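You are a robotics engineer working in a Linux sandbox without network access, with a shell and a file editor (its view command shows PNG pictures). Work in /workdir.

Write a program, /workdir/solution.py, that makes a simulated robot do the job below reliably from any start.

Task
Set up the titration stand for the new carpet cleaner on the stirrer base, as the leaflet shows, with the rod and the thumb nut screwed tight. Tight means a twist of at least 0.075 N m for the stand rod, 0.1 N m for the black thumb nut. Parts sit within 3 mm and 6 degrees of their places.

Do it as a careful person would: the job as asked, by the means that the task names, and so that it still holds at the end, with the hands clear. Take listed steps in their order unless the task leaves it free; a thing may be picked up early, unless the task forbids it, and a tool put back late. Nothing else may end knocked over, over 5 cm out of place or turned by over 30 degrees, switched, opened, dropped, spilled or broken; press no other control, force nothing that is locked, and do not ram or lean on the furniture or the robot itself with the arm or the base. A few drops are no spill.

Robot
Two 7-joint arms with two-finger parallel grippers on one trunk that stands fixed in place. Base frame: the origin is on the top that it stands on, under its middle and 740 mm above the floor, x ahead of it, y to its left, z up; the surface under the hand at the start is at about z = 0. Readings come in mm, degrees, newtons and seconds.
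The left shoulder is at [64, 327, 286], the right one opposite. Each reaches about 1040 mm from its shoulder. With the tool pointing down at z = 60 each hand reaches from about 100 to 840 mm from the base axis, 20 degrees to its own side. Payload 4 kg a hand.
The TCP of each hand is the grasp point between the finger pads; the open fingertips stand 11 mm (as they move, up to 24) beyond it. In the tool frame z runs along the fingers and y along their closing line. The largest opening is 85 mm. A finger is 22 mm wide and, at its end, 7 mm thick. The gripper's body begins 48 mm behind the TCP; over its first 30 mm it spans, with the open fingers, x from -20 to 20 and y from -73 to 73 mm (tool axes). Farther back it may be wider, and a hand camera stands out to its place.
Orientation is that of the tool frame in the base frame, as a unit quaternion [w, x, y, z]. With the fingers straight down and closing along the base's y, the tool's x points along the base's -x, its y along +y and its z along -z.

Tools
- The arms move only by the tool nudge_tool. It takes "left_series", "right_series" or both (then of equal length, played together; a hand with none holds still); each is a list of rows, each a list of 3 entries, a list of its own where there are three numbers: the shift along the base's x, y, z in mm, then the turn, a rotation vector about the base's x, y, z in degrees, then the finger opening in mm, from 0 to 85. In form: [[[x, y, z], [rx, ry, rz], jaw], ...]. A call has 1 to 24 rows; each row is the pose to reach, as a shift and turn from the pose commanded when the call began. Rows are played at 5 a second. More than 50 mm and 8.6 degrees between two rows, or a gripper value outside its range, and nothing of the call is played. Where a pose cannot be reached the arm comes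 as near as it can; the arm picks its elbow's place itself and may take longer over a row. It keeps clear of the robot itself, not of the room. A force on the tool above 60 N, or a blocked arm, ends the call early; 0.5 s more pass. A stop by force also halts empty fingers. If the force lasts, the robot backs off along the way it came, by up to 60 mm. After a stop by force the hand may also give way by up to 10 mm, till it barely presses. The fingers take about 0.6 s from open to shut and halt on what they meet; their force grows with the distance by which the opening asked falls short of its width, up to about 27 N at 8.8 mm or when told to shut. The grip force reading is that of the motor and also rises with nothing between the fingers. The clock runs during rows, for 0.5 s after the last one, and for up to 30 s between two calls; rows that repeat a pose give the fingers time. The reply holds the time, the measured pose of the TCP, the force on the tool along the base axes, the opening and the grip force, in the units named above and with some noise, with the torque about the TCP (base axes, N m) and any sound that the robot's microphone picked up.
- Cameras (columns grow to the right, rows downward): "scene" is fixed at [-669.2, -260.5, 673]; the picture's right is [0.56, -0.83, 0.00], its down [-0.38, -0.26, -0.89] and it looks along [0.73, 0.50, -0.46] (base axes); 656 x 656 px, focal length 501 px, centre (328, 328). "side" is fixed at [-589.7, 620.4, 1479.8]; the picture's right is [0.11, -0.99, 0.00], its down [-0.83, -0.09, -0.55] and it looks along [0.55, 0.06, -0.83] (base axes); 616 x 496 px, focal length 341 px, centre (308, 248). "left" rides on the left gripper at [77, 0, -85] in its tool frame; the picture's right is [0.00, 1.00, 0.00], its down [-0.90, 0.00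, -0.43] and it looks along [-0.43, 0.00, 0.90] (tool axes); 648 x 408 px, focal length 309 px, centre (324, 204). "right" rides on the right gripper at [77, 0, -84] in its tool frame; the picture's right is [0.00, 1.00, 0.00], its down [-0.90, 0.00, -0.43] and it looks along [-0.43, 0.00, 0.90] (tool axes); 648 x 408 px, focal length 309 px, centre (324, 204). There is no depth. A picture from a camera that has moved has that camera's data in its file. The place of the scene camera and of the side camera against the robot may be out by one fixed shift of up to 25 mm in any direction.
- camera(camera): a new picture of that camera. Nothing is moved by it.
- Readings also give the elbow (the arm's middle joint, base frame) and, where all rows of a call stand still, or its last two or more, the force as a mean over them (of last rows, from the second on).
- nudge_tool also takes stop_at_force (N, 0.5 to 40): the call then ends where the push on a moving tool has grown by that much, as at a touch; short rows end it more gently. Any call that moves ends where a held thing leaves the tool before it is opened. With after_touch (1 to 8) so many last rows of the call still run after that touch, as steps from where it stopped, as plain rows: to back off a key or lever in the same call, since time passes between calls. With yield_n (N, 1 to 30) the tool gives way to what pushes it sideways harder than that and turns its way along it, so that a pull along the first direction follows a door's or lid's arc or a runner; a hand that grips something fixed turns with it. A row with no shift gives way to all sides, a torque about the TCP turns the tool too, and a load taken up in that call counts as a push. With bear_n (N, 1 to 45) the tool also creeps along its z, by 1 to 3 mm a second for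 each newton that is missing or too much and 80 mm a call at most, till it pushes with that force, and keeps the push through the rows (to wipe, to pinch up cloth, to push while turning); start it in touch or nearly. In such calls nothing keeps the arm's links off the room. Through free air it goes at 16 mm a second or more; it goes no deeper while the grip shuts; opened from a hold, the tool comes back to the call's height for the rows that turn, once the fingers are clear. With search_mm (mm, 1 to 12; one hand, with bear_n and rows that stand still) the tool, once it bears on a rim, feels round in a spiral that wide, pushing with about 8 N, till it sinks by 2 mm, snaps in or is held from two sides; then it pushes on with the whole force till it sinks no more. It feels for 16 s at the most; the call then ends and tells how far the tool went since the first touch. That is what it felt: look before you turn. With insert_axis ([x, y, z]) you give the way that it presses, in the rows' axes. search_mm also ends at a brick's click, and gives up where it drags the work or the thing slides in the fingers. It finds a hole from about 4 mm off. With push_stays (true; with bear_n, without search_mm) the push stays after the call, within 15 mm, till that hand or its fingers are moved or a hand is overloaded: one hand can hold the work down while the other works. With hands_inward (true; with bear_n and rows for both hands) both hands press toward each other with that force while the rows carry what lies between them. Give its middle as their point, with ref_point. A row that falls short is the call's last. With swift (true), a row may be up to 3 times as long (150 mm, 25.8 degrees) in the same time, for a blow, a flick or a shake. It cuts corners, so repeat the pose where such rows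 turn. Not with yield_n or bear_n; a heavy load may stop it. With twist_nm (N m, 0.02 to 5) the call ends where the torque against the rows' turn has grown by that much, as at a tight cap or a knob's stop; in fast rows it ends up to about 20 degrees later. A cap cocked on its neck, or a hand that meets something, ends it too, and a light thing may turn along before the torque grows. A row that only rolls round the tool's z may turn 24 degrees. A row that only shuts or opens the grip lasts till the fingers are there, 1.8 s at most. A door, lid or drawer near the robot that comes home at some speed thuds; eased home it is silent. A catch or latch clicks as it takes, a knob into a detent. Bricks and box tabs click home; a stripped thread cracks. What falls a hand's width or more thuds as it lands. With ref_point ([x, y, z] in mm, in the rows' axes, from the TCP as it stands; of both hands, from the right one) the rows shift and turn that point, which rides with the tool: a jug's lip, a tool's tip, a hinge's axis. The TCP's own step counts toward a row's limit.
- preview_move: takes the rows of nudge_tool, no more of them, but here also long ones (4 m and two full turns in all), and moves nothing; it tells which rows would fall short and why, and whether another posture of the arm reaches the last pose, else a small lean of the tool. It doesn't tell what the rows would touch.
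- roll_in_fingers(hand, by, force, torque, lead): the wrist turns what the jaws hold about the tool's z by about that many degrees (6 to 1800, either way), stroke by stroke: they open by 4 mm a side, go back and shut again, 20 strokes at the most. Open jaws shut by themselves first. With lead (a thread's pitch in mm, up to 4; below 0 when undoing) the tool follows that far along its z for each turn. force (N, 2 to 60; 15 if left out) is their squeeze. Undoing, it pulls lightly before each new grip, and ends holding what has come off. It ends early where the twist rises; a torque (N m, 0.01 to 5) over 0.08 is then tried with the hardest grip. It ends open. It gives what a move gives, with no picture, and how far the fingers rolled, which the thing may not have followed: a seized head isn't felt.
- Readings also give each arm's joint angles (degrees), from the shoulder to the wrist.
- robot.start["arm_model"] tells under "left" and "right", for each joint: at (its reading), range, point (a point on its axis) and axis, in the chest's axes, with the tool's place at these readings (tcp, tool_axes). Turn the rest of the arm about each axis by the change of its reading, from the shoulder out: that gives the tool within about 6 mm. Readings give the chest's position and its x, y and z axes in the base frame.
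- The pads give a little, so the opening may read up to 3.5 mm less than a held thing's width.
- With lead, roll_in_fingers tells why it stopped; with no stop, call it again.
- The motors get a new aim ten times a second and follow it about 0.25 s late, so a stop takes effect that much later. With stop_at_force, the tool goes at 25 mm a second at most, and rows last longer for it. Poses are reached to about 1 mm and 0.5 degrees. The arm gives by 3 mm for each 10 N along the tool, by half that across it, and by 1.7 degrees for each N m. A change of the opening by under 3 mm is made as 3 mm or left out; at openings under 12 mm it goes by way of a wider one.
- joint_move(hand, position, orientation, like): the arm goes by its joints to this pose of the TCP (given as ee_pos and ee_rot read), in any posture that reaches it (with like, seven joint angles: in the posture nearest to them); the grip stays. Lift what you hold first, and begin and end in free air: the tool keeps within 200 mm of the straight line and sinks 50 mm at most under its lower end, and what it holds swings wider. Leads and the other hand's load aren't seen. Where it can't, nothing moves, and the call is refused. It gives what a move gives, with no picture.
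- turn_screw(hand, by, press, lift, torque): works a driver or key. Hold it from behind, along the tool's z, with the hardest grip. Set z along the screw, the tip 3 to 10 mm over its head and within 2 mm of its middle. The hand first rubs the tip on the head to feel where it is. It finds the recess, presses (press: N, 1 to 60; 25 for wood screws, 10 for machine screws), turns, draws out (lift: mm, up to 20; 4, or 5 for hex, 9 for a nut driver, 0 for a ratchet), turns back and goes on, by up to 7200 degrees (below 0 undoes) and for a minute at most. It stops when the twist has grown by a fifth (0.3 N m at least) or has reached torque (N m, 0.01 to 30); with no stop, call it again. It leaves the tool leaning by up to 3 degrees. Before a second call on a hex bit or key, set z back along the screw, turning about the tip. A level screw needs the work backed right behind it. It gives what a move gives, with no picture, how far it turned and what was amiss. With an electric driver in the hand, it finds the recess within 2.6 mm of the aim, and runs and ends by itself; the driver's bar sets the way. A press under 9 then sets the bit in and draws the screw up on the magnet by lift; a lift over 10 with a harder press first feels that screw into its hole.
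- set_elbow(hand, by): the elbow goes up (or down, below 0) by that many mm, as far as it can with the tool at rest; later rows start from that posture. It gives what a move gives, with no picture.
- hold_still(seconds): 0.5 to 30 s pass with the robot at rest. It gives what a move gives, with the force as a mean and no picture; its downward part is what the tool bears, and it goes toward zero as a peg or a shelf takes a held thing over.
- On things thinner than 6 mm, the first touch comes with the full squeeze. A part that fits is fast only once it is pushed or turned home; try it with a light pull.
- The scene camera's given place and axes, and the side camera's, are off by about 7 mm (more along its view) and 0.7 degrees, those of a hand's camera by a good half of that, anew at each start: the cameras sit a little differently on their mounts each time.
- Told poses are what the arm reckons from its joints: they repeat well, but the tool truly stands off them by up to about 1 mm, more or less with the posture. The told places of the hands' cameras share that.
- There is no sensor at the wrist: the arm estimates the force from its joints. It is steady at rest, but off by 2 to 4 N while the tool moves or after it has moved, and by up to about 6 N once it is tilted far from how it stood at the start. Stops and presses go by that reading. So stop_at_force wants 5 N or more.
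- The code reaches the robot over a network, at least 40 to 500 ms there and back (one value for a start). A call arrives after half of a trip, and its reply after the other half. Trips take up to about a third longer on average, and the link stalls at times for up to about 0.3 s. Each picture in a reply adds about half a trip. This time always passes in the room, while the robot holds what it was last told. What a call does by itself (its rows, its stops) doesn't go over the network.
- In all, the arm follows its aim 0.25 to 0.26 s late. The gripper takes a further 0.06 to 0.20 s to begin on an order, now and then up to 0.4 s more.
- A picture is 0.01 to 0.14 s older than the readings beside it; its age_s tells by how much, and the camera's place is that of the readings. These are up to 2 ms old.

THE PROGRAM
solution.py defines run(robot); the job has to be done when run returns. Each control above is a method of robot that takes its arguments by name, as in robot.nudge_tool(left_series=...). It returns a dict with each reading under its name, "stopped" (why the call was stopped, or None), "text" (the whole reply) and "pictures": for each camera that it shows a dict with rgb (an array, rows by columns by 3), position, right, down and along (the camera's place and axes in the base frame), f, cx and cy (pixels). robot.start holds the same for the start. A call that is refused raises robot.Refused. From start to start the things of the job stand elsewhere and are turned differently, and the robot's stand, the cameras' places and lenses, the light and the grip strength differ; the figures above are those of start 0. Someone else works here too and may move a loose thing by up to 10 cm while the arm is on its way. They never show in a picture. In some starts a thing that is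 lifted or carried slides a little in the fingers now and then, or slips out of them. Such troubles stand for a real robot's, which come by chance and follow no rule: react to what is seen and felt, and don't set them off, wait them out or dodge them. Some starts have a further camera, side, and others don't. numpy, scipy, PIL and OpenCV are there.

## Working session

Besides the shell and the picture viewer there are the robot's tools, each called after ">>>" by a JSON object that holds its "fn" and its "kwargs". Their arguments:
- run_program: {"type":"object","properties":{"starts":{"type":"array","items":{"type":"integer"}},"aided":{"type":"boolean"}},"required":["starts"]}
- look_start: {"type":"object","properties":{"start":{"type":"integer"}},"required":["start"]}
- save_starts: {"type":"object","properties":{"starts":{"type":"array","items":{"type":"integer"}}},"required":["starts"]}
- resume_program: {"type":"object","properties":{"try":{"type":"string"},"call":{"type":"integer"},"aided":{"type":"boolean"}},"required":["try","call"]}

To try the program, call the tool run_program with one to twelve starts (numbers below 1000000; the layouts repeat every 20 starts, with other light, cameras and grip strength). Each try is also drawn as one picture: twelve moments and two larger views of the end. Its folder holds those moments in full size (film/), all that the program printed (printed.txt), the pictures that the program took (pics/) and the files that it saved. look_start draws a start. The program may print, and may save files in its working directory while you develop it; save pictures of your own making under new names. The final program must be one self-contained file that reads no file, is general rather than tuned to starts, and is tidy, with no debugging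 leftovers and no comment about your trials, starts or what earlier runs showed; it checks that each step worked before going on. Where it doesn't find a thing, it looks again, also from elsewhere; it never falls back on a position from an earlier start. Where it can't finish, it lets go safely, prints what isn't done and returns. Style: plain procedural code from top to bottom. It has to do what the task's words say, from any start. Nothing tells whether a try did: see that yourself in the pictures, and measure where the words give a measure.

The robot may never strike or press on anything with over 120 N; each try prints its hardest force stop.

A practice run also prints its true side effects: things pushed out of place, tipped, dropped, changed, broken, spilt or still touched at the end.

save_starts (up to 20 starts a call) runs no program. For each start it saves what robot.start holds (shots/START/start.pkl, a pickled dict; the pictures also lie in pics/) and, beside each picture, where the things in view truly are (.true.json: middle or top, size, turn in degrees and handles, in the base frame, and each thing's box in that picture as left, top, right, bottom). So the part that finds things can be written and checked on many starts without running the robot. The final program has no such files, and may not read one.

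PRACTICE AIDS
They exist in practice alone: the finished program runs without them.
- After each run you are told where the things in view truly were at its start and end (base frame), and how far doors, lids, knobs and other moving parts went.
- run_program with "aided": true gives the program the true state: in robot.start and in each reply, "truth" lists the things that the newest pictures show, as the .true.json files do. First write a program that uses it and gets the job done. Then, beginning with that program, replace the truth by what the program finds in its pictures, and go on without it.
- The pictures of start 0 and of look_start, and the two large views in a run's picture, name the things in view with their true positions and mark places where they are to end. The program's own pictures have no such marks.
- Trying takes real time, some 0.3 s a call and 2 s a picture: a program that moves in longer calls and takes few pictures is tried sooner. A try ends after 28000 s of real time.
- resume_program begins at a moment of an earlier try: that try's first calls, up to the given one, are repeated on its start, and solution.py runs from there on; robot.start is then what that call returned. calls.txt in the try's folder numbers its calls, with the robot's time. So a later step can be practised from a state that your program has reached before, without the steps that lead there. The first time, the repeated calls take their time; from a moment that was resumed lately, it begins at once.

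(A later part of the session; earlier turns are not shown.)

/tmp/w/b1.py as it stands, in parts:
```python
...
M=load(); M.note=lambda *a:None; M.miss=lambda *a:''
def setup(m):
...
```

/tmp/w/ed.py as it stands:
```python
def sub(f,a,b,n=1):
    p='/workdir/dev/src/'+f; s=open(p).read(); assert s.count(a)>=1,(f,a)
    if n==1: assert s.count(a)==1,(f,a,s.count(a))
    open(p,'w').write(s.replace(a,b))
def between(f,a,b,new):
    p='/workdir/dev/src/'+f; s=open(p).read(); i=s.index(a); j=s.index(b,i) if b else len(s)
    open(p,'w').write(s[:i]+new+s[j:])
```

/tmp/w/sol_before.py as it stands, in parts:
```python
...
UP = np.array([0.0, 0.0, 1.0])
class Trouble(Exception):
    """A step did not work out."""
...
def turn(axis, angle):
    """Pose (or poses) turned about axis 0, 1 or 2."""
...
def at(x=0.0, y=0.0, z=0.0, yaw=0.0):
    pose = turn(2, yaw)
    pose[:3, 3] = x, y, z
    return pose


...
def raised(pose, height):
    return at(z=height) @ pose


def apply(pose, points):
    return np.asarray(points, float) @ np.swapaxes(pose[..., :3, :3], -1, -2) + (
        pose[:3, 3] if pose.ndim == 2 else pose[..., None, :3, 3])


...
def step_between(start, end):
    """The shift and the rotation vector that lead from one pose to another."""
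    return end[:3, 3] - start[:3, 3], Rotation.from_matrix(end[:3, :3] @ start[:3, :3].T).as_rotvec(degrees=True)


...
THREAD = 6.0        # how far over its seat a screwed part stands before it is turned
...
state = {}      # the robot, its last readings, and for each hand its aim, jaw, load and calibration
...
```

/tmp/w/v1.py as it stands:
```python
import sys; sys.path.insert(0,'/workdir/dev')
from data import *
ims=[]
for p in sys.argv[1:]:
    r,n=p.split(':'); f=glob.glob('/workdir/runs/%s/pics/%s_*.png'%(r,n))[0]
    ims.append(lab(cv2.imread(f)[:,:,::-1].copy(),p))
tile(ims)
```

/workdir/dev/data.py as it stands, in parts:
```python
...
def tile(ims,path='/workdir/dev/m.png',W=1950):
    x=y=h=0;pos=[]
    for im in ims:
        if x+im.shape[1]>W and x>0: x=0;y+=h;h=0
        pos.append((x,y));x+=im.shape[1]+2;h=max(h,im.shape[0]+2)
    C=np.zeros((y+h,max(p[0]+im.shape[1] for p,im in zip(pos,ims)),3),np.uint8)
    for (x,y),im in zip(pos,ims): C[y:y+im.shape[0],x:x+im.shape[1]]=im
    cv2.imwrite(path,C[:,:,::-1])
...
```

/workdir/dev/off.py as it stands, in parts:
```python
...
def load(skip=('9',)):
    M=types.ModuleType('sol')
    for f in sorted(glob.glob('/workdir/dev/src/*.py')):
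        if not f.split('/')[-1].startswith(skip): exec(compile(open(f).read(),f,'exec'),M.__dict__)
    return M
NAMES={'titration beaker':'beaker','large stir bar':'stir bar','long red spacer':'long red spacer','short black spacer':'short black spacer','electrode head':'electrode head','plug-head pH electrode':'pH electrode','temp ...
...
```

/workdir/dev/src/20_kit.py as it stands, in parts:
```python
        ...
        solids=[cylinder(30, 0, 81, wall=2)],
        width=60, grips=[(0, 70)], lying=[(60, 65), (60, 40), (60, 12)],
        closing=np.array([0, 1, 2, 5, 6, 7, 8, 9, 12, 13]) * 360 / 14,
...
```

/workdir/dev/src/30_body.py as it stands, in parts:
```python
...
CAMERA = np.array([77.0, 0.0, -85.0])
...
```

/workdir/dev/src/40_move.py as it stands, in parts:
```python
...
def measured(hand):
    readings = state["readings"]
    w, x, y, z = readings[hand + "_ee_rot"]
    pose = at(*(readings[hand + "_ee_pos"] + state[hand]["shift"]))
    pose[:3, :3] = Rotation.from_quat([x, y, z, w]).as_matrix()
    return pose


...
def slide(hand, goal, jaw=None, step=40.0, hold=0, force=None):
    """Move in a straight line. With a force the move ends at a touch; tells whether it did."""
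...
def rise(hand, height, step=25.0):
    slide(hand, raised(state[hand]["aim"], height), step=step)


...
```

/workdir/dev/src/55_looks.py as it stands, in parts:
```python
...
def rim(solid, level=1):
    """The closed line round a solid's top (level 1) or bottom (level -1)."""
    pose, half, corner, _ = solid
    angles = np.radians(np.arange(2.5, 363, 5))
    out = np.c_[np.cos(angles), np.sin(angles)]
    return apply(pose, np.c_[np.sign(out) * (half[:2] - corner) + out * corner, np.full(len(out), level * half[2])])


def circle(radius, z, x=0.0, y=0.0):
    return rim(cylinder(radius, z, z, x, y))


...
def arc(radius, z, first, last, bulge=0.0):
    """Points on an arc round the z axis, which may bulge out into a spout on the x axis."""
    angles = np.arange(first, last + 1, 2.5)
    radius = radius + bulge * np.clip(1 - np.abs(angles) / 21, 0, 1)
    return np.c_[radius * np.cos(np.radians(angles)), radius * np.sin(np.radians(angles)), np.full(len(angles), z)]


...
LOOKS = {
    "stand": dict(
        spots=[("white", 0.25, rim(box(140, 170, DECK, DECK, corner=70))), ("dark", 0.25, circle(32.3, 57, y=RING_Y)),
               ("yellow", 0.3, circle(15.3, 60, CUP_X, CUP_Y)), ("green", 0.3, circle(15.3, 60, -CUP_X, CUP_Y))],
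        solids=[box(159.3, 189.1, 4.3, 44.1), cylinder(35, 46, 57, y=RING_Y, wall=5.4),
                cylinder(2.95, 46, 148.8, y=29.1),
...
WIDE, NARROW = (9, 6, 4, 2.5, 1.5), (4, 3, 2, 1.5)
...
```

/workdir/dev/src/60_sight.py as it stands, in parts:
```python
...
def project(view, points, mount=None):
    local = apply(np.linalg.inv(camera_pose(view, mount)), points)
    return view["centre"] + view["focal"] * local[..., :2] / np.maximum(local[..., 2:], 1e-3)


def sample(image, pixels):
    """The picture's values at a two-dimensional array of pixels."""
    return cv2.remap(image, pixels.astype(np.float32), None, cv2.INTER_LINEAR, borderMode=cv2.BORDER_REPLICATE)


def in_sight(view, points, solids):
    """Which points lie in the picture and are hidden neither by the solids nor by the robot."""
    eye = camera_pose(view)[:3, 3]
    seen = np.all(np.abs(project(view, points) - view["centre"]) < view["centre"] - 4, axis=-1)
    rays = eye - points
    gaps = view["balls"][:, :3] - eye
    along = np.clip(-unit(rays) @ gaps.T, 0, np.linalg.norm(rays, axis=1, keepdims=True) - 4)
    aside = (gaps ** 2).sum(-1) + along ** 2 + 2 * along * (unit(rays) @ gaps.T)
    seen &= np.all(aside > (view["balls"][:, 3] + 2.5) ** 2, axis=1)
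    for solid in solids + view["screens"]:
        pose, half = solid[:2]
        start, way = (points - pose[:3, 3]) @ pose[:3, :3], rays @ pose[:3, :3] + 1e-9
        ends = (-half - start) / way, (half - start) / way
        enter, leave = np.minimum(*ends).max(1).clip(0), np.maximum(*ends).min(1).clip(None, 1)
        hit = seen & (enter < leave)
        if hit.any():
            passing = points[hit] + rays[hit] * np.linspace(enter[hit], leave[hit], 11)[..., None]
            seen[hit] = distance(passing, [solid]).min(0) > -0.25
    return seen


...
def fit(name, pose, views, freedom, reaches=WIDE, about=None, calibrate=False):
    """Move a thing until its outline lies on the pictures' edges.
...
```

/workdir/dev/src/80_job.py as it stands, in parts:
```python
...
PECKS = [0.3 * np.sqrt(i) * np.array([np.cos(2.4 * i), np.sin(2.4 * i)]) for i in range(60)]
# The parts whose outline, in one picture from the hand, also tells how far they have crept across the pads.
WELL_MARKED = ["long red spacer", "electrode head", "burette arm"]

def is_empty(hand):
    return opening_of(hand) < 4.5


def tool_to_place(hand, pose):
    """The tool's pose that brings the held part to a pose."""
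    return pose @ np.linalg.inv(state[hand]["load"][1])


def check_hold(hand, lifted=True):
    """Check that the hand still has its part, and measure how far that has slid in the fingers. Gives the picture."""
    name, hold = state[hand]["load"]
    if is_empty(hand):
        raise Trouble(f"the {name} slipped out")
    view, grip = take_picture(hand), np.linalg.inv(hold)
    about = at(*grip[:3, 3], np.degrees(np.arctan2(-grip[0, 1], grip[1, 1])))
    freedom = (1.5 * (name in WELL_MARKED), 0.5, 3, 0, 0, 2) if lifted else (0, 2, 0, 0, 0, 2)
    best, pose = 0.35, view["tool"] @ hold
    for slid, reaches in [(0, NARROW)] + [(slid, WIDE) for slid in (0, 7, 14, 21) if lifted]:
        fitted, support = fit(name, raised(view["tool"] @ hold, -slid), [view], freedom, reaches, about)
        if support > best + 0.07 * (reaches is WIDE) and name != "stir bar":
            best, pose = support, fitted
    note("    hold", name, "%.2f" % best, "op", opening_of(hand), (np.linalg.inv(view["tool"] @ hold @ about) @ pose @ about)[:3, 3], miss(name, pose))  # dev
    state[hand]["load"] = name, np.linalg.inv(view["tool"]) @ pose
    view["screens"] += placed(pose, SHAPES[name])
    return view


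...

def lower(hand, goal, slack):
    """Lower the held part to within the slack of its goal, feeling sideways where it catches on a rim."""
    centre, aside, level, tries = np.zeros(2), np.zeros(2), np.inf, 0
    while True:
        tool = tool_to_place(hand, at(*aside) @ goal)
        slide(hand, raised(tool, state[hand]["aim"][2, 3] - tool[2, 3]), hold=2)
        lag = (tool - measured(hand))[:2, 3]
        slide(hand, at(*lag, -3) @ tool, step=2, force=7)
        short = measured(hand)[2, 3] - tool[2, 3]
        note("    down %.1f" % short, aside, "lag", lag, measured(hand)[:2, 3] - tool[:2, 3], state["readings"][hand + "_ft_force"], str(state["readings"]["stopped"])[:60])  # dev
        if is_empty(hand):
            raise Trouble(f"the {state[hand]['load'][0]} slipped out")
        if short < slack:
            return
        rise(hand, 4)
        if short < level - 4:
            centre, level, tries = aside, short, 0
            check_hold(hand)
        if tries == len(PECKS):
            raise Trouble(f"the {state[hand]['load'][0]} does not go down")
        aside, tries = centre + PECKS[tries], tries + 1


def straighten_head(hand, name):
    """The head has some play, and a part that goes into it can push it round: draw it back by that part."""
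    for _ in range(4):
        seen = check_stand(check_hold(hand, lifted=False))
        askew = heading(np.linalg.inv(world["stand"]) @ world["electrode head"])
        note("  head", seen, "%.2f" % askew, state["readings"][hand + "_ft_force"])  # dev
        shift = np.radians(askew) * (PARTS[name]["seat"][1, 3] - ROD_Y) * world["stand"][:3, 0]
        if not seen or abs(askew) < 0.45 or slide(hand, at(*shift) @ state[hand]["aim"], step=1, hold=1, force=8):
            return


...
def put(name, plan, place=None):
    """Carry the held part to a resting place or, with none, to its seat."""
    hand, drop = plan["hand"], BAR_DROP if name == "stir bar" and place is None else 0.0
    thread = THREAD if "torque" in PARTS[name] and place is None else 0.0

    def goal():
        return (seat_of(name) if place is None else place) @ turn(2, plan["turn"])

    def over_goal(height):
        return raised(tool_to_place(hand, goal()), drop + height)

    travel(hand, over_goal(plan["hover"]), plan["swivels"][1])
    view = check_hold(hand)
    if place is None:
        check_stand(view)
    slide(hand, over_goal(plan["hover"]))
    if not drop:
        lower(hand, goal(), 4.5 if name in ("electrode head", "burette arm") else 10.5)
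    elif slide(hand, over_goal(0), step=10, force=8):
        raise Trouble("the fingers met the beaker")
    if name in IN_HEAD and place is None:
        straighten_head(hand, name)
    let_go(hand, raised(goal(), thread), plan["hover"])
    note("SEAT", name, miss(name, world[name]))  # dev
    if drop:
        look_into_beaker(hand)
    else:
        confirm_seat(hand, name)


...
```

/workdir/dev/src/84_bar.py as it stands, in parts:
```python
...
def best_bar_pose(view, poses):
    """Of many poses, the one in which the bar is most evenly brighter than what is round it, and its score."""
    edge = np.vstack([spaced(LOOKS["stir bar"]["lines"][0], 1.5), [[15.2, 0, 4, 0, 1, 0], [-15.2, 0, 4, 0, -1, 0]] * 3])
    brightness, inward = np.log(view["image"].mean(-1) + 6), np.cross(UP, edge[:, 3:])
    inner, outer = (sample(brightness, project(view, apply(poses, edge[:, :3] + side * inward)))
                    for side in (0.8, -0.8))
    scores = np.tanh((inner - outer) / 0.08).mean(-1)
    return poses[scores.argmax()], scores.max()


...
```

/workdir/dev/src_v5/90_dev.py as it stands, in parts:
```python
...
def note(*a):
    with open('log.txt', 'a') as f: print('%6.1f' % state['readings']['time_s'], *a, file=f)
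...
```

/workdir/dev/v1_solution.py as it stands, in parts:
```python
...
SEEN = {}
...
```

```bash
cd /workdir; cp -r dev/src dev/src_v6; cd /tmp/w; cat > p1.py <<'EOF'
from ed import *
between('80_job.py','def lower(hand, goal, slack):','def straighten_head','''def touch_down(hand, goal):
    """Bring the held part over a goal and lower it until it touches. Gives how far it then stands over the goal."""
    tool = tool_to_place(hand, goal)
    slide(hand, raised(tool, state[hand]["aim"][2, 3] - tool[2, 3]), hold=2)
    lag = (tool - measured(hand))[:2, 3]
    slide(hand, at(*lag, -3) @ tool, step=2, force=7)
    note("    down %.1f" % (measured(hand)[2, 3] - tool[2, 3]), "lag", lag, measured(hand)[:2, 3] - tool[:2, 3], state["readings"][hand + "_ft_force"], str(state["readings"]["stopped"])[:40])  # dev
    if is_empty(hand):
        raise Trouble(f"the {state[hand]['load'][0]} slipped out")
    return measured(hand)[2, 3] - tool[2, 3]


def lower(hand, goal, slack):
    """Lower the held part to within the slack of its goal, feeling sideways where it catches on a rim."""
    centre, aside, level, tries = np.zeros(2), np.zeros(2), np.inf, 0
    while (short := touch_down(hand, at(*aside) @ goal)) > slack:
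        rise(hand, 4)
        if short < level - 4:
            centre, level, tries = aside, short, 0
            check_hold(hand)
        if tries == len(PECKS):
            raise Trouble(f"the {state[hand]['load'][0]} does not go down")
        aside, tries = centre + PECKS[tries], tries + 1


def sight_rod_end(hand):
    """The rod can swing between the pads: find its lower end, which shows dark against the white deck."""
    view = check_hold(hand)
    name, hold = state[hand]["load"]
    holds = turn(1, np.arange(-7, 7, 0.1)) @ hold
    x, y, _ = apply(np.linalg.inv(hold), CAMERA)
    ends = view["tool"] @ holds @ turn(2, np.degrees(np.arctan2(y, x)))
    inner, outer = (sample(brightness_of(view), project(view, apply(ends, arc(6, 0, -60, 60) + [side, 0, 0])))
                    for side in (-0.8, 0.8))
    scores = np.tanh((outer - inner) / 0.5).mean(-1)
    note("    rod end %.2f swing %.1f" % (scores.max(), scores.argmax() / 10 - 7), SEEN.get(name, [0, 0])[1])  # dev
    if scores.max() > 0.35:
        state[hand]["load"] = name, holds[scores.argmax()]


def lower_rod(hand, goal):
    """Lower the rod until it stands on the thread of its stud, neither on top of the stud nor beside it."""
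    for aside in PECKS[::5]:
        sight_rod_end(hand)
        if abs(touch_down(hand, at(*aside) @ goal) - THREAD - 0.5) < 4:
            return
        rise(hand, 60 - (state[hand]["aim"] - tool_to_place(hand, goal))[2, 3])
    raise Trouble("the stand rod does not go onto its stud")


''')
sub('80_job.py','''    if not drop:
        lower(''','''    if name == "stand rod" and place is None:
        lower_rod(hand, goal())
    elif not drop:
        lower(''')
sub('60_sight.py','''def in_sight(view''','''def brightness_of(view):
    return np.log(view["image"].mean(-1) + 6)


def in_sight(view''')
sub('84_bar.py','''    brightness, inward = np.log(view["image"].mean(-1) + 6), np.cross(UP, edge[:, 3:])
    inner, outer = (sample(brightness, project(view, apply(poses, edge[:, :3] + side * inward)))
''','''    inward = np.cross(UP, edge[:, 3:])
    inner, outer = (sample(brightness_of(view), project(view, apply(poses, edge[:, :3] + side * inward)))
''')
EOF
python3 p1.py; python3 --version; cd /workdir; awk '/plan beaker/{f=1} /plan stir bar/{exit} f' runs/037_start70/log.txt | cut -c1-140 | awk 'NR<40 || !/down/' | head -90; grep -n "camera" runs/036_start64/calls.txt | awk 'NR>45 && NR<100' | awk '{printf "%s:%s ", $1,$2}'
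```

```text
Python 3.13.15
 515.6 plan beaker left tilt 0.0 cost 1.6 (0, 70) 78 [0. 0.]
 531.2     recognise beaker 0.93 err [0.2 1.  0. ] yaw 0 tilt 0
 533.3     recognise beaker 0.95 err [0.2 0.7 0. ] yaw -0 tilt 0
 538.6     hold beaker 0.59 op 59.1 [-0.  -0.9  0. ] err [-0.3  0.4  0. ] yaw -2 tilt 0
 541.4     hold beaker 0.80 op 59.1 [-0.   0.3 -0.3] err [-0.9  0.6  0.3] yaw -2 tilt 0
 551.8     hold beaker 0.35 op 58.9 [-0.  0.  0.] err [-3.   2.7 18. ] yaw -1 tilt 9
 551.8     stand 0.88 [-0.1  0.3] -0.08
 558.7     down 21.9 [0. 0.] lag [-0.1  0.1] [-0.3  0.2] [-0.3, 0.8, 2.1] stopped in row 20 (left hand): the force on the tool changed
 560.5     hold beaker 0.35 op 58.9 [ 0. -0.  0.] err [-2.6  3.  18.4] yaw -1 tilt 9
 563.6     down 21.9 [0. 0.] lag [ 0.5 -0.2] [-0.2 -0.4] [-0.5, 1.8, 1.4] stopped in row 5 (left hand): the force on the tool changed 
 567.2     down 21.9 [-0.2  0.2] lag [0.3 0.3] [-0.1  0. ] [-0.9, 0.5, 1.0] stopped in row 5 (left hand): the force on the tool changed 
 570.9     down 22.2 [ 0.  -0.4] lag [ 0.5 -0.6] [-0.2 -0.3] [-1.0, 1.2, 0.7] stopped in row 5 (left hand): the force on the tool changed 
 574.5     down 21.7 [0.3 0.4] lag [0.7 0.1] [-0.7 -0.3] [-1.3, 1.6, 1.2] stopped in row 5 (left hand): the force on the tool changed 
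 578.1     down 21.6 [-0.6 -0.1] lag [0.7 0.5] [-0.2  0.6] [-0.9, 1.2, 1.1] stopped in row 5 (left hand): the force on the tool changed 
 581.7     down 22.1 [ 0.6 -0.4] lag [0.5 0.7] [-0.6  0. ] [-1.8, 0.3, 1.5] stopped in row 5 (left hand): the force on the tool changed 
 585.3     down 21.6 [-0.2  0.7] lag [0.4 0.3] [-0.3 -0.1] [-0.9, 0.5, 2.4] stopped in row 6 (left hand): the force on the tool changed 
 589.1     down 22.0 [-0.4 -0.7] lag [0.3 0.1] [-0.1 -0.5] [0.1, 0.3, 1.8] stopped in row 6 (left hand): the force on the tool changed 
 592.4     down 22.5 [0.8 0.3] lag [0.  0.2] [-0.3 -0.6] [0.2, 0.8, 0.6] stopped in row 4 (left hand): the force on the tool changed 
 596.1     down 21.4 [-0.8  0.3] lag [0.7 0.2] [-0.6  0.3] [0.2, 1.6, 0.5] stopped in row 5 (left hand): the force on the tool changed 
 599.9     down 22.3 [ 0.4 -0.9] lag [0.1 0.2] [-0.4 -0.4] [-0.7, 0.6, 1.7] stopped in row 5 (left hand): the force on the tool changed 
 603.7     down 21.2 [0.3 0.9] lag [-0.5  0. ] [-1.1 -0. ] [-1.0, 1.0, 0.6] stopped in row 6 (left hand): the force on the tool changed 
 607.4     down 22.2 [-0.9 -0.5] lag [-0.1 -0.4] [-0.3 -0.5] [-0.5, 0.8, 0.8] stopped in row 6 (left hand): the force on the tool changed 
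 611.0     down 22.5 [ 1.1 -0.2] lag [0.2 0. ] [-0.3 -0.5] [-0.1, 0.5, 1.1] stopped in row 5 (left hand): the force on the tool changed 
 614.8     down 20.9 [-0.6  0.9] lag [0.5 0.2] [-0.3  0. ] [0.0, 0.9, 1.3] stopped in row 6 (left hand): the force on the tool changed 
 618.3     down 22.4 [-0.1 -1.2] lag [0.3 0. ] [-0.1 -0.3] [-0.3, 1.3, 0.7] stopped in row 5 (left hand): the force on the tool changed 
 621.9     down 21.7 [0.9 0.8] lag [0.8 0.1] [-1.2 -0.2] [-2.1, 0.2, 1.3] stopped in row 6 (left hand): the force on the tool changed 
 625.6     down 21.8 [-1.2  0.1] lag [-0.8 -0.1] [0.8 0.4] [-1.3, 1.6, -0.3] stopped in row 5 (left hand): the force on the tool changed 
 629.1     down 22.6 [ 0.9 -0.9] lag [-2.   0.4] [ 0.6 -0.6] [-0.3, -0.1, 1.3] stopped in row 5 (left hand): the force on the tool changed 
 632.7     down 22.4 [-0.1  1.3] lag [-2.   0.6] [0.7 0. ] [-1.3, 0.4, 2.0] stopped in row 5 (left hand): the force on the tool changed 
 636.3     down 22.3 [-0.9 -1. ] lag [-1.7 -0.5] [ 1.2 -0.1] [-1.2, 0.2, 2.0] stopped in row 5 (left hand): the force on the tool changed 
 639.9     down 22.9 [1.4 0.2] lag [-0.3  0.2] [0.2 0.3] [-1.0, 0.4, 2.1] stopped in row 5 (left hand): the force on the tool changed 
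 643.7     down 20.6 [-1.2  0.8] lag [-1.  -0.2] [-0.1  0.4] [-0.1, 1.5, 0.5] stopped in row 6 (left hand): the force on the tool changed 
 647.2     down 22.5 [ 0.3 -1.4] lag [-1.1 -0. ] [-0.  -0.1] [-0.6, 0.5, 1.7] stopped in row 5 (left hand): the force on the tool changed 
 650.8     down 22.3 [0.7 1.3] lag [-0.8 -0.4] [-0.1 -0.1] [-1.4, 0.0, 1.3] stopped in row 5 (left hand): the force on the tool changed 
 654.5     down 21.5 [-1.4 -0.5] lag [-1.1 -0.4] [1.  0.8] [-1.1, 2.0, 1.2] stopped in row 6 (left hand): the force on the tool changed 
 658.1     down 22.7 [ 1.4 -0.6] lag [1.2 0.2] [-0.6 -0.6] [-1.2, 0.7, 1.7] stopped in row 5 (left hand): the force on the tool changed 
 661.9     down 20.4 [-0.6  1.4] lag [1.  0.5] [-0.7  0. ] [-1.4, 0.8, 1.3] stopped in row 6 (left hand): the force on the tool changed 
 665.2     down 22.5 [-0.5 -1.5] lag [0.6 0.1] [-0.4  0.1] [-1.0, 2.0, 1.1] stopped in row 4 (left hand): the force on the tool changed 
 668.9     down 21.6 [1.4 0.8] lag [0.9 0.2] [-1.5 -0.2] [-1.3, 0.1, 0.1] stopped in row 6 (left hand): the force on the tool changed 
 809.6 plan beaker right tilt 0.0 cost 1.9 (0, 70) 78 [0. 0.]
 827.0     recognise beaker 0.18 err [10.7 -9.6  0. ] yaw -6 tilt 0
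 827.0 TROUBLE beaker the beaker is not where it was
 866.1     find beaker  0.99 0.94 err [-0.   0.9  0. ] yaw 1 tilt 0
 899.2     find beaker  1.11 0.96 err [0.3 0.8 0. ] yaw -0 tilt 0
 899.2 plan beaker left tilt 0.0 cost 2.0 (0, 70) 78 [0. 0.]
 915.2     recognise beaker 0.92 err [0.4 0.9 0. ] yaw -0 tilt 0
 917.3     recognise beaker 0.93 err [0.2 0.8 0. ] yaw -0 tilt 0
 922.6     hold beaker 0.74 op 59.1 [-0.   1.3  0. ] err [-0.6  0.9  0. ] yaw -1 tilt 0
 925.4     hold beaker 0.35 op 59.6 [-0.  0.  0.] err [ 0.4 -0.2 12. ] yaw -1 tilt 2
 941.0     hold beaker 0.35 op 59.6 [0. 0. 0.] err [-0.2 -0.6 12. ] yaw -1 tilt 2
 941.0     stand 0.87 [ 0.3 -0.1] -0.02
 951.6     hold beaker 0.35 op 59.1 [0. 0. 0.] err [-2.2  1.  12.2] yaw -1 tilt 6
1204.5 plan beaker right tilt 0.0 cost 2.4 (0, 70) 78 [15.  0.]
1224.7     recognise beaker 0.89 err [-0.9  0.5  0. ] yaw -0 tilt 0
1224.7 TROUBLE beaker the beaker has shifted
1224.7 plan beaker right tilt 0.0 cost 2.7 (0, 70) 78 [ 0. 15.]
1236.4     recognise beaker 0.89 err [-1.2  0.7  0. ] yaw -0 tilt 0
1238.5     recognise beaker 0.92 err [-1.2  0.5  0. ] yaw -0 tilt 0
1243.8     hold beaker 0.84 op 59.6 [-0.  -0.1  0. ] err [-1.3  0.5  0. ] yaw -1 tilt 0
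1246.7     hold beaker 0.75 op 59.6 [-0.   0.2 -0.7] err [-1.1  0.3 -0.2] yaw -1 tilt 0
1261.3     hold beaker 0.35 op 59.1 [0. 0. 0.] err [-0.1  3.7 -0.6] yaw -0 tilt 3
1261.3     stand 0.87 [0.1 0.3] 0.01
1273.0 SEAT beaker err [  0.1   3.6 -57. ] yaw 0 tilt 3
1274.0     recognise beaker 0.71 err [-0.2  1.1  0. ] yaw 0 tilt 0
219:219:573.4 224:224:578.7 227:227:581.8 231:231:588.0 241:241:600.0 248:248:617.8 251:251:619.9 256:256:625.9 259:259:629.0 264:264:636.8 267:267:639.6 276:276:655.1 280:280:659.7 289:289:675.2 293:293:679.7 302:302:695.6 305:305:698.7 314:314:714.2 317:317:717.1 326:326:732.3 329:329:735.0 338:338:749.7 341:341:752.8 350:350:767.8 364:364:803.5 367:367:805.7 372:372:811.3 375:375:814.4 379:379:821.3 388:388:842.4 393:393:850.9 396:396:853.1 401:401:859.1 404:404:862.2 408:408:868.4 415:415:884.4 419:419:888.6 424:424:895.8 427:427:897.9 432:432:903.7 435:435:906.8 440:440:913.9 447:447:930.4 451:451:934.6 455:455:942.3 458:458:944.6 463:463:950.0 466:466:952.9 470:470:959.9 477:477:970.4 482:482:978.0 488:488:986.8 493:493:993.2 496:496:995.3 
```

```bash
cd /tmp/w; cat > e2.py <<'EOF'
from b1 import *
import pickle,sys
np.set_printoptions(precision=1,suppress=True,linewidth=200)
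name='beaker'
ds=pickle.load(open('/tmp/w/hold_beaker.pkl','rb'))
TN={v:k for k,v in NAMES.items()}
ims=[]
for m in ds:
    t=[t for t in m['truth'] if t['name']==TN[name]]
    if not t: continue
    v=setup(m); p0=v['tool']@m['load'][1]
    dz=p0[2,3]-t[0]['foot_top_z'][0]
    if abs(dz)>3 or t[0]['tilt']>1:
        print(m['run'],'%6.0f'%m['t'],m['caller'],'dz %.1f'%dz,t[0]['tilt'],p0[:2,3]-t[0]['centre'][:2],m['opening'])
        im=m['pic']['rgb'].copy()
        for l in M.LOOKS[name]['lines']:
            for q in M.project(v,M.apply(p0,l))[::4]: cv2.circle(im,(int(q[0]+.5),int(q[1]+.5)),1,(255,0,0),-1)
        ims.append(lab(im[100:,130:520],m['run']+' %.0f'%m['t']))
print(len(ds)); tile(ims[:15])
EOF
python3 e2.py
```

```text
029_start26    666 put dz 9.1 5 [ 1.6 -1. ] 59.3
029_start26    678 lower dz 8.5 5 [ 2.1 -0.5] 59.3
029_start26    998 put dz 6.9 4 [0.6 0.5] 59.3
029_start26   1010 lower dz 6.6 4 [0.2 0.4] 59.3
031_start51    560 put dz 3.1 4 [ 0. -1.] 59.2
031_start56    515 put dz 1.9 3 [-2.4 -0.3] 59.2
032_start26    766 put dz 1.2 3 [-0.8 -0.7] 59.3
037_start70    552 put dz 18.0 9 [-3.   2.7] 58.9
037_start70    560 lower dz 18.4 9 [-2.6  3. ] 58.9
037_start70    925 pick dz 12.0 2 [ 0.4 -0.2] 59.6
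037_start70    941 put dz 12.0 2 [-0.2 -0.6] 59.6
037_start70    952 lower dz 12.2 6 [-2.2  1. ] 59.1
037_start70   1261 put dz -0.6 3 [-0.1  3.7] 59.1
125
```

View /workdir/dev/m.png

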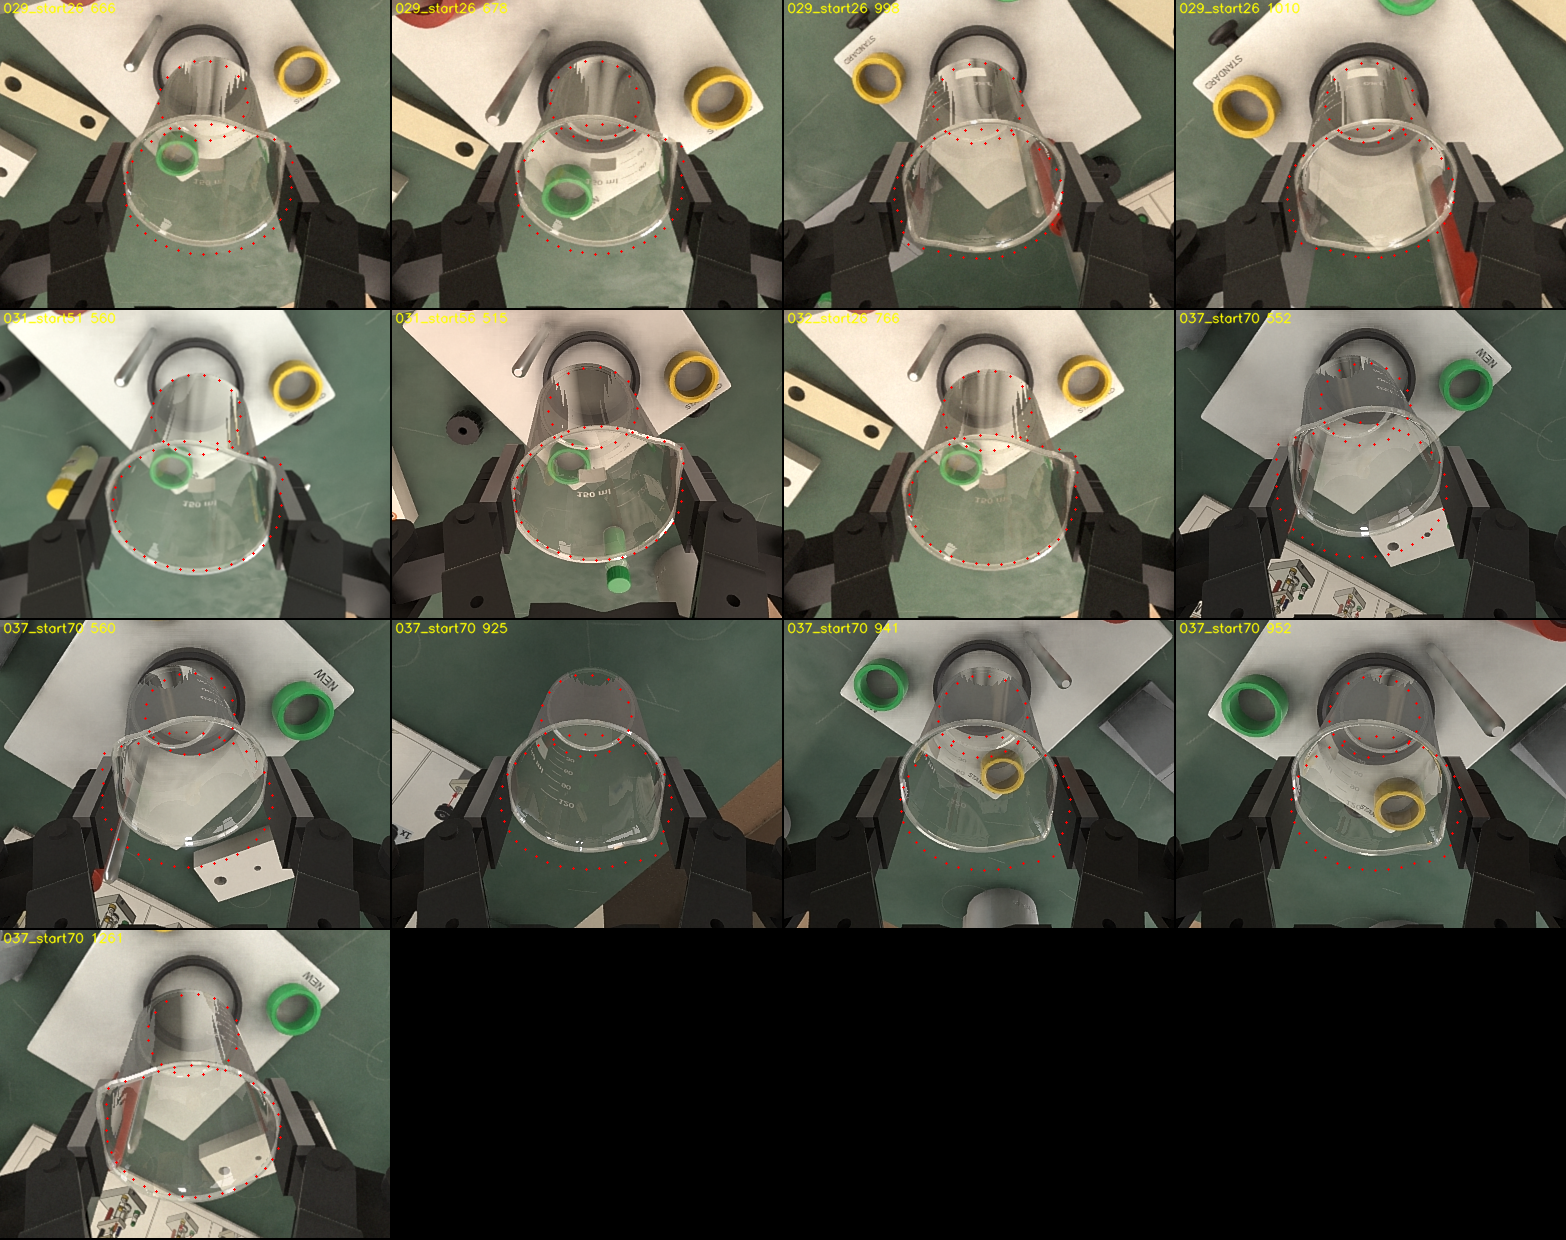

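```bash
cd /tmp/w; cat > e3.py <<'EOF'
from b1 import *
import pickle,sys
np.set_printoptions(precision=1,suppress=True,linewidth=200)
name='beaker'
fr=eval(sys.argv[1])
ds=pickle.load(open('/tmp/w/hold_beaker.pkl','rb'))
TN={v:k for k,v in NAMES.items()}
ims=[];E=[]
for m in ds:
    t=[t for t in m['truth'] if t['name']==TN[name]]
    if not t or m['caller']=='pick' and m['truth'][0]['foot_top_z'][0]<1 and t[0]['foot_top_z'][0]<5: continue
    t=t[0]
    v=setup(m); hold=m['load'][1]; p0=v['tool']@hold; grip=np.linalg.inv(hold)
    about=M.at(*grip[:3,3],np.degrees(np.arctan2(-grip[0,1],grip[1,1])))
    best,pose=0.35,p0; ss=[]
    for slid,reaches in [(0,M.NARROW)]+[(s,M.WIDE) for s in eval(sys.argv[2])]:
        f,s=M.fit(name,M.raised(p0,-slid),[v],fr,reaches,about); ss.append(s)
        if s>best+0.07*(reaches is M.WIDE): best,pose=s,f
    tilt=np.degrees(np.arccos(min(1,pose[2,2])))
    c=M.apply(pose,[0,0,40.5])-t['centre']
    dz=p0[2,3]-t['foot_top_z'][0]
    E.append([*c,tilt-t['tilt'],best])
    if abs(dz)>3 or t['tilt']>1 or np.abs(c).max()>2.2 or abs(tilt-t['tilt'])>1.8:
        print(m['run'],'%6.0f'%m['t'],m['caller'],'dz %.1f'%dz,'true tilt',t['tilt'],'fit %.1f'%tilt,c,np.array(ss)*100,M.step_between(np.eye(4),np.linalg.inv(p0@about)@pose@about)[1])
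        im=m['pic']['rgb'].copy()
        for l in M.LOOKS[name]['lines']:
            for q in M.project(v,M.apply(pose,l))[::4]: cv2.circle(im,(int(q[0]+.5),int(q[1]+.5)),1,(255,0,0),-1)
        ims.append(lab(im[100:,130:520],m['run']+' %.0f'%m['t']))
E=np.array(E);print(len(E),E.mean(0),E.std(0)); tile(ims[:15])
EOF
python3 e3.py "(1.5,1,3,2,3,2)" "(0,5,10,15,20)"
```

```text
028_start26    552 put dz 0.2 true tilt 0 fit 1.8 [-1.9 -2.4  1.3] [37.7 40.6 41.4 24.3 27.8 22.6] [ 1.7  0.5 -1.2]
029_start26    666 put dz 9.1 true tilt 5 fit 2.6 [ 1.  -1.4  0.5] [19.3 44.1 38.9 44.8 31.6 19.8] [1.4 2.1 0.6]
029_start26    678 lower dz 8.5 true tilt 5 fit 4.1 [ 0.4 -0.4 -0.1] [23.4 67.7 67.8 67.4 34.  16.5] [ 4.4 -0.4  0.9]
029_start26    998 put dz 6.9 true tilt 4 fit 3.6 [ 0.3  1.1 -0.7] [26.  56.9 58.1 58.  20.8 25.9] [-3.4 -0.3  0.5]
029_start26   1010 lower dz 6.6 true tilt 4 fit 3.4 [-0.5  0.5  0.4] [42.8 70.9 70.1 68.9 27.7 14.6] [-3.6 -0.5  0.4]
031_start51    560 put dz 3.1 true tilt 4 fit 0.9 [ 1.  -2.7  2.5] [45.5 42.  45.6 21.4 21.8 21.7] [ 0.8 -0.1 -0.2]
031_start56    515 put dz 1.9 true tilt 3 fit 2.6 [ 0.  -0.7  0.3] [57.  57.1 57.1 25.  22.8 21.4] [-2.5  0.1  0. ]
032_start26    766 put dz 1.2 true tilt 3 fit 0.9 [ 0.4 -2.8  1.5] [46.8 47.6 43.  26.3 20.9 20.7] [0.6 0.6 0.1]
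037_start70    552 put dz 18.0 true tilt 9 fit 8.2 [-0.   0.8 -0.2] [17.6 24.7 20.4 63.  64.2 46.5] [-8.1  0.  -0.3]
037_start70    560 lower dz 18.4 true tilt 9 fit 8.2 [ 0.4  0.6 -0.2] [15.9 24.  35.2 68.2 67.7 36.7] [-8.1  0.  -0.6]
037_start70    925 pick dz 12.0 true tilt 2 fit 2.1 [-0.5  0.8  0.8] [21.6 88.9 88.1 88.2 88.2 88.2] [2.1 0.2 0.7]
037_start70    941 put dz 12.0 true tilt 2 fit 2.0 [-0.4  1.   0.8] [26.9 28.4 55.4 57.  56.5 38.8] [2.  0.2 0.9]
037_start70    952 lower dz 12.2 true tilt 6 fit 5.5 [-0.5 -0.1 -0.6] [29.4 41.4 74.9 74.6 74.6 35.6] [ 5.6 -0.6  1.1]
037_start70   1261 put dz -0.6 true tilt 3 fit 0.0 [-0.1  3.7 -2.1] [30.2 29.7 35.1 12.2 22.9 25.1] [ 0. -0.  0.]
84 [-0.1 -0.1 -0.   0.1  0.7] [0.6 0.8 0.7 0.8 0.1]
```

```bash
cd /tmp/w; python3 e3.py "(1.5,2,4,5,3,2)" "(0,7,14,21)"; sed -i 's/for slid,reaches in \[(0,M.NARROW)\]+\[(s,M.WIDE) for s in eval(sys.argv\[2\])\]:/for slid,roll,reaches in [(0,0,M.NARROW)]+[(s,r,M.WIDE) for s in eval(sys.argv[2]) for r in eval(sys.argv[3])]:/; s/f,s=M.fit(name,M.raised(p0,-slid),/f,s=M.fit(name,M.raised(p0,-slid)@about@M.turn(0,roll)@np.linalg.inv(about),/' e3.py;  python3 e3.py "(1.5,2,4,4,3,2)" "(0,7,14,21)" "(-3,3)"
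```

```text
028_start26    552 put dz 0.2 true tilt 0 fit 1.8 [-1.9 -2.4  1.2] [37.8 40.3 38.9 26.4 23.2] [ 1.7  0.6 -0.9]
029_start26    666 put dz 9.1 true tilt 5 fit 3.1 [ 1.  -1.4  0.5] [17.8 43.6 43.5 36.2 19.2] [2.  2.3 1.1]
029_start26    678 lower dz 8.5 true tilt 5 fit 4.3 [ 0.4 -0.3 -0.2] [24.6 68.5 68.7 31.5 22.5] [ 4.6 -0.4  0.8]
029_start26    998 put dz 6.9 true tilt 4 fit 3.6 [ 0.3  1.  -0.8] [26.  57.5 56.9 28.1 27.1] [-3.5 -0.3  0.4]
029_start26   1010 lower dz 6.6 true tilt 4 fit 3.6 [-0.4  0.3  0.1] [42.9 70.  70.  24.  17.9] [-3.8 -0.5  0.3]
031_start51    560 put dz 3.1 true tilt 4 fit 1.0 [ 1.  -2.7  2.4] [45.5 46.7 37.4 20.6 22.2] [ 0.9 -0.1 -0.2]
031_start56    515 put dz 1.9 true tilt 3 fit 2.6 [ 0.  -0.7  0.3] [57.5 57.2 47.8 25.1 24.6] [-2.6  0.1 -0.1]
032_start26    766 put dz 1.2 true tilt 3 fit 1.0 [ 0.4 -2.9  1.5] [46.7 45.4 41.1 24.3 23.3] [0.8 0.7 0.1]
037_start70    552 put dz 18.0 true tilt 9 fit 8.5 [-0.   0.8 -0.2] [17.6 24.8 56.9 64.2 33.4] [-8.4  0.1  0.2]
037_start70    560 lower dz 18.4 true tilt 9 fit 8.3 [ 0.4  0.6 -0.2] [17.  23.6 40.5 67.5 44.8] [-8.2  0.1 -0.3]
037_start70    925 pick dz 12.0 true tilt 2 fit 2.1 [-0.5  0.8  0.8] [22.8 86.9 88.2 88.2 88.2] [2.1 0.2 0.7]
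037_start70    941 put dz 12.0 true tilt 2 fit 2.2 [-0.6  0.9  0.6] [27.3 28.4 57.8 57.8 38.9] [2.2 0.1 1.2]
037_start70    952 lower dz 12.2 true tilt 6 fit 5.6 [-0.5 -0.1 -0.6] [30.5 41.  76.2 75.6 22.6] [ 5.8 -0.6  1.2]
037_start70   1261 put dz -0.6 true tilt 3 fit 0.0 [-0.1  3.7 -2.1] [29.9 32.4 34.6 23.6 21.5] [ 0. -0.  0.]
84 [-0.1 -0.1 -0.   0.2  0.7] [0.6 0.8 0.7 0.7 0.1]
028_start26    552 put dz 0.2 true tilt 0 fit 1.8 [-1.9 -2.3  1.2] [37.8 41.4 40.5 42.7 29.2 27.3 16.3 21.2 16.6] [ 1.7  0.5 -0.9]
028_start27    534 put dz 0.1 true tilt 0 fit 2.3 [ 2.1  0.7 -0. ] [44.3 52.3 50.9 51.6 33.2 36.7 42.4 33.5 32.7] [-0.7  2.3  0.4]
029_start26    666 put dz 9.1 true tilt 5 fit 2.9 [ 0.9 -1.8  0.8] [17.2 26.  46.  45.  42.9 27.8 37.5 18.4 20. ] [1.8 2.3 0.7]
029_start26    678 lower dz 8.5 true tilt 5 fit 4.4 [ 0.4 -0.3 -0.2] [24.6 40.1 70.2 69.7 68.6 34.7 23.7 22.4 20.8] [ 4.7 -0.4  0.9]
029_start26    998 put dz 6.9 true tilt 4 fit 3.6 [ 0.3  1.  -0.7] [26.2 57.  30.6 56.9 57.  28.3 25.8 26.5 27.9] [-3.5 -0.3  0.4]
029_start26   1010 lower dz 6.6 true tilt 4 fit 3.6 [-0.4  0.3  0.1] [42.8 70.3 70.3 70.  69.8 23.  23.9 18.4 17.7] [-3.9 -0.5  0.2]
031_start51    560 put dz 3.1 true tilt 4 fit 3.5 [-0.  -0.5  0.9] [45.5 43.6 53.6 39.1 40.4 18.6 21.1 20.  21.5] [ 3.4 -0.5 -1.2]
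031_start56    515 put dz 1.9 true tilt 3 fit 2.6 [ 0.  -0.7  0.3] [58.1 55.4 56.4 58.1 35.8 26.1 14.4 23.2 19.5] [-2.6  0.1 -0.1]
032_start26    766 put dz 1.2 true tilt 3 fit 1.0 [ 0.4 -2.8  1.5] [46.6 46.4 42.4 29.6 36.5 19.  26.4 23.8 23.6] [0.7 0.7 0.1]
037_start70    552 put dz 18.0 true tilt 9 fit 8.5 [-0.   0.8 -0.2] [15.6 21.7  9.7 63.7 27.3 64.8 24.  32.8 26.3] [-8.4  0.1  0.4]
037_start70    560 lower dz 18.4 true tilt 9 fit 8.3 [ 0.4  0.6 -0.1] [16.  30.1 16.3 68.  33.7 68.5 29.3 67.1 31. ] [-8.2  0.  -0.4]
037_start70    925 pick dz 12.0 true tilt 2 fit 2.1 [-0.5  0.7  0.8] [23.3 13.8 88.  88.2 88.1 88.2 88.2 88.1 88.1] [2.1 0.2 0.5]
037_start70    941 put dz 12.0 true tilt 2 fit 2.2 [-0.6  0.9  0.6] [26.6 15.  21.7 57.6 57.2 56.6 56.7 38.7 38. ] [2.1 0.1 1.2]
037_start70    952 lower dz 12.2 true tilt 6 fit 5.6 [-0.5 -0.1 -0.6] [30.  13.4 66.1 75.6 75.  74.9 74.7 26.7 24.9] [ 5.7 -0.6  1.2]
037_start70   1261 put dz -0.6 true tilt 3 fit 2.7 [ 0.1  0.6 -0.2] [30.4 54.4 32.5 36.8 34.2 27.1 16.2 22.1 19.6] [-2.7 -0.5  1.2]
84 [-0.1 -0.1 -0.   0.2  0.7] [0.6 0.7 0.7 0.6 0.1]
```

```bash
cd /tmp/w; cat > p2.py <<'EOF'
from ed import *
between('80_job.py','# The parts whose outline, in one','\n\ndef is_empty','''# How far a part may creep in the fingers: across the pads, between them and down, and about those axes. Only on the
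# parts named here does one picture from the hand show more than the slide down. The beaker hangs by its lip.
CREEP = {"long red spacer": (1.5, 0.5, 3, 0, 0, 2), "electrode head": (1.5, 0.5, 3, 0, 0, 2),
         "burette arm": (1.5, 0.5, 3, 0, 0, 2), "beaker": (1.5, 2, 4, 4, 3, 2)}
''')
between('80_job.py','    freedom = (1.5 * (name in WELL_MARKED)','        if support > best','''    freedom = CREEP.get(name, (0, 0.5, 3, 0, 0, 2)) if lifted else (0, 2, 0, 0, 0, 2)
    guesses = [(slid, lean, WIDE) for slid in (0, 7, 14, 21) for lean in ((-3, 3) if name == "beaker" else (0,))]
    best, pose = 0.35, view["tool"] @ hold
    for slid, lean, reaches in [(0, 0, NARROW)] + guesses * lifted:
        guess = raised(view["tool"] @ hold, -slid) @ about @ turn(0, lean) @ np.linalg.inv(about)
        fitted, support = fit(name, guess, [view], freedom, reaches, about)
''')
sub('80_job.py','''            centre, level, tries = aside, short, 0
            check_hold(hand)
        if tries == len(PECKS):
            raise Trouble(f"the {state[hand]['load'][0]} does not go down")
''','''            centre, level, tries = aside, short, 0
        if tries == len(PECKS):
            raise Trouble(f"the {state[hand]['load'][0]} does not go down")
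        if tries % 15 == 0:
            check_hold(hand)
''')
sub('20_kit.py','width=60, grips=[(0, 70)]','width=60, grips=[(0, 63), (0, 70)]')
EOF
python3 p2.py; cd /workdir; ls runs/036_start64/pics/*.png | sed 's/.*\///' | awk -F_ '$1>150 && $1<345' | tr '\n' ' '; python3 /tmp/w/v1.py $(ls runs/036_start64/pics/*.png | sed 's/.*\///' | awk -F_ '$1>228 && $1<320 {print "036_start64:"$1}' | head -12)
```

```text
184_left.png 192_right.png 195_right.png 200_right.png 203_right.png 208_right.png 220_right.png 225_left.png 228_left.png 233_left.png 236_left.png 241_left.png 249_left.png 256_right.png 259_right.png 264_right.png 267_right.png 271_right.png 282_right.png 289_left.png 292_left.png 297_left.png 300_left.png 306_left.png 309_left.png 318_left.png 322_left.png 332_left.png 336_left.png 
```

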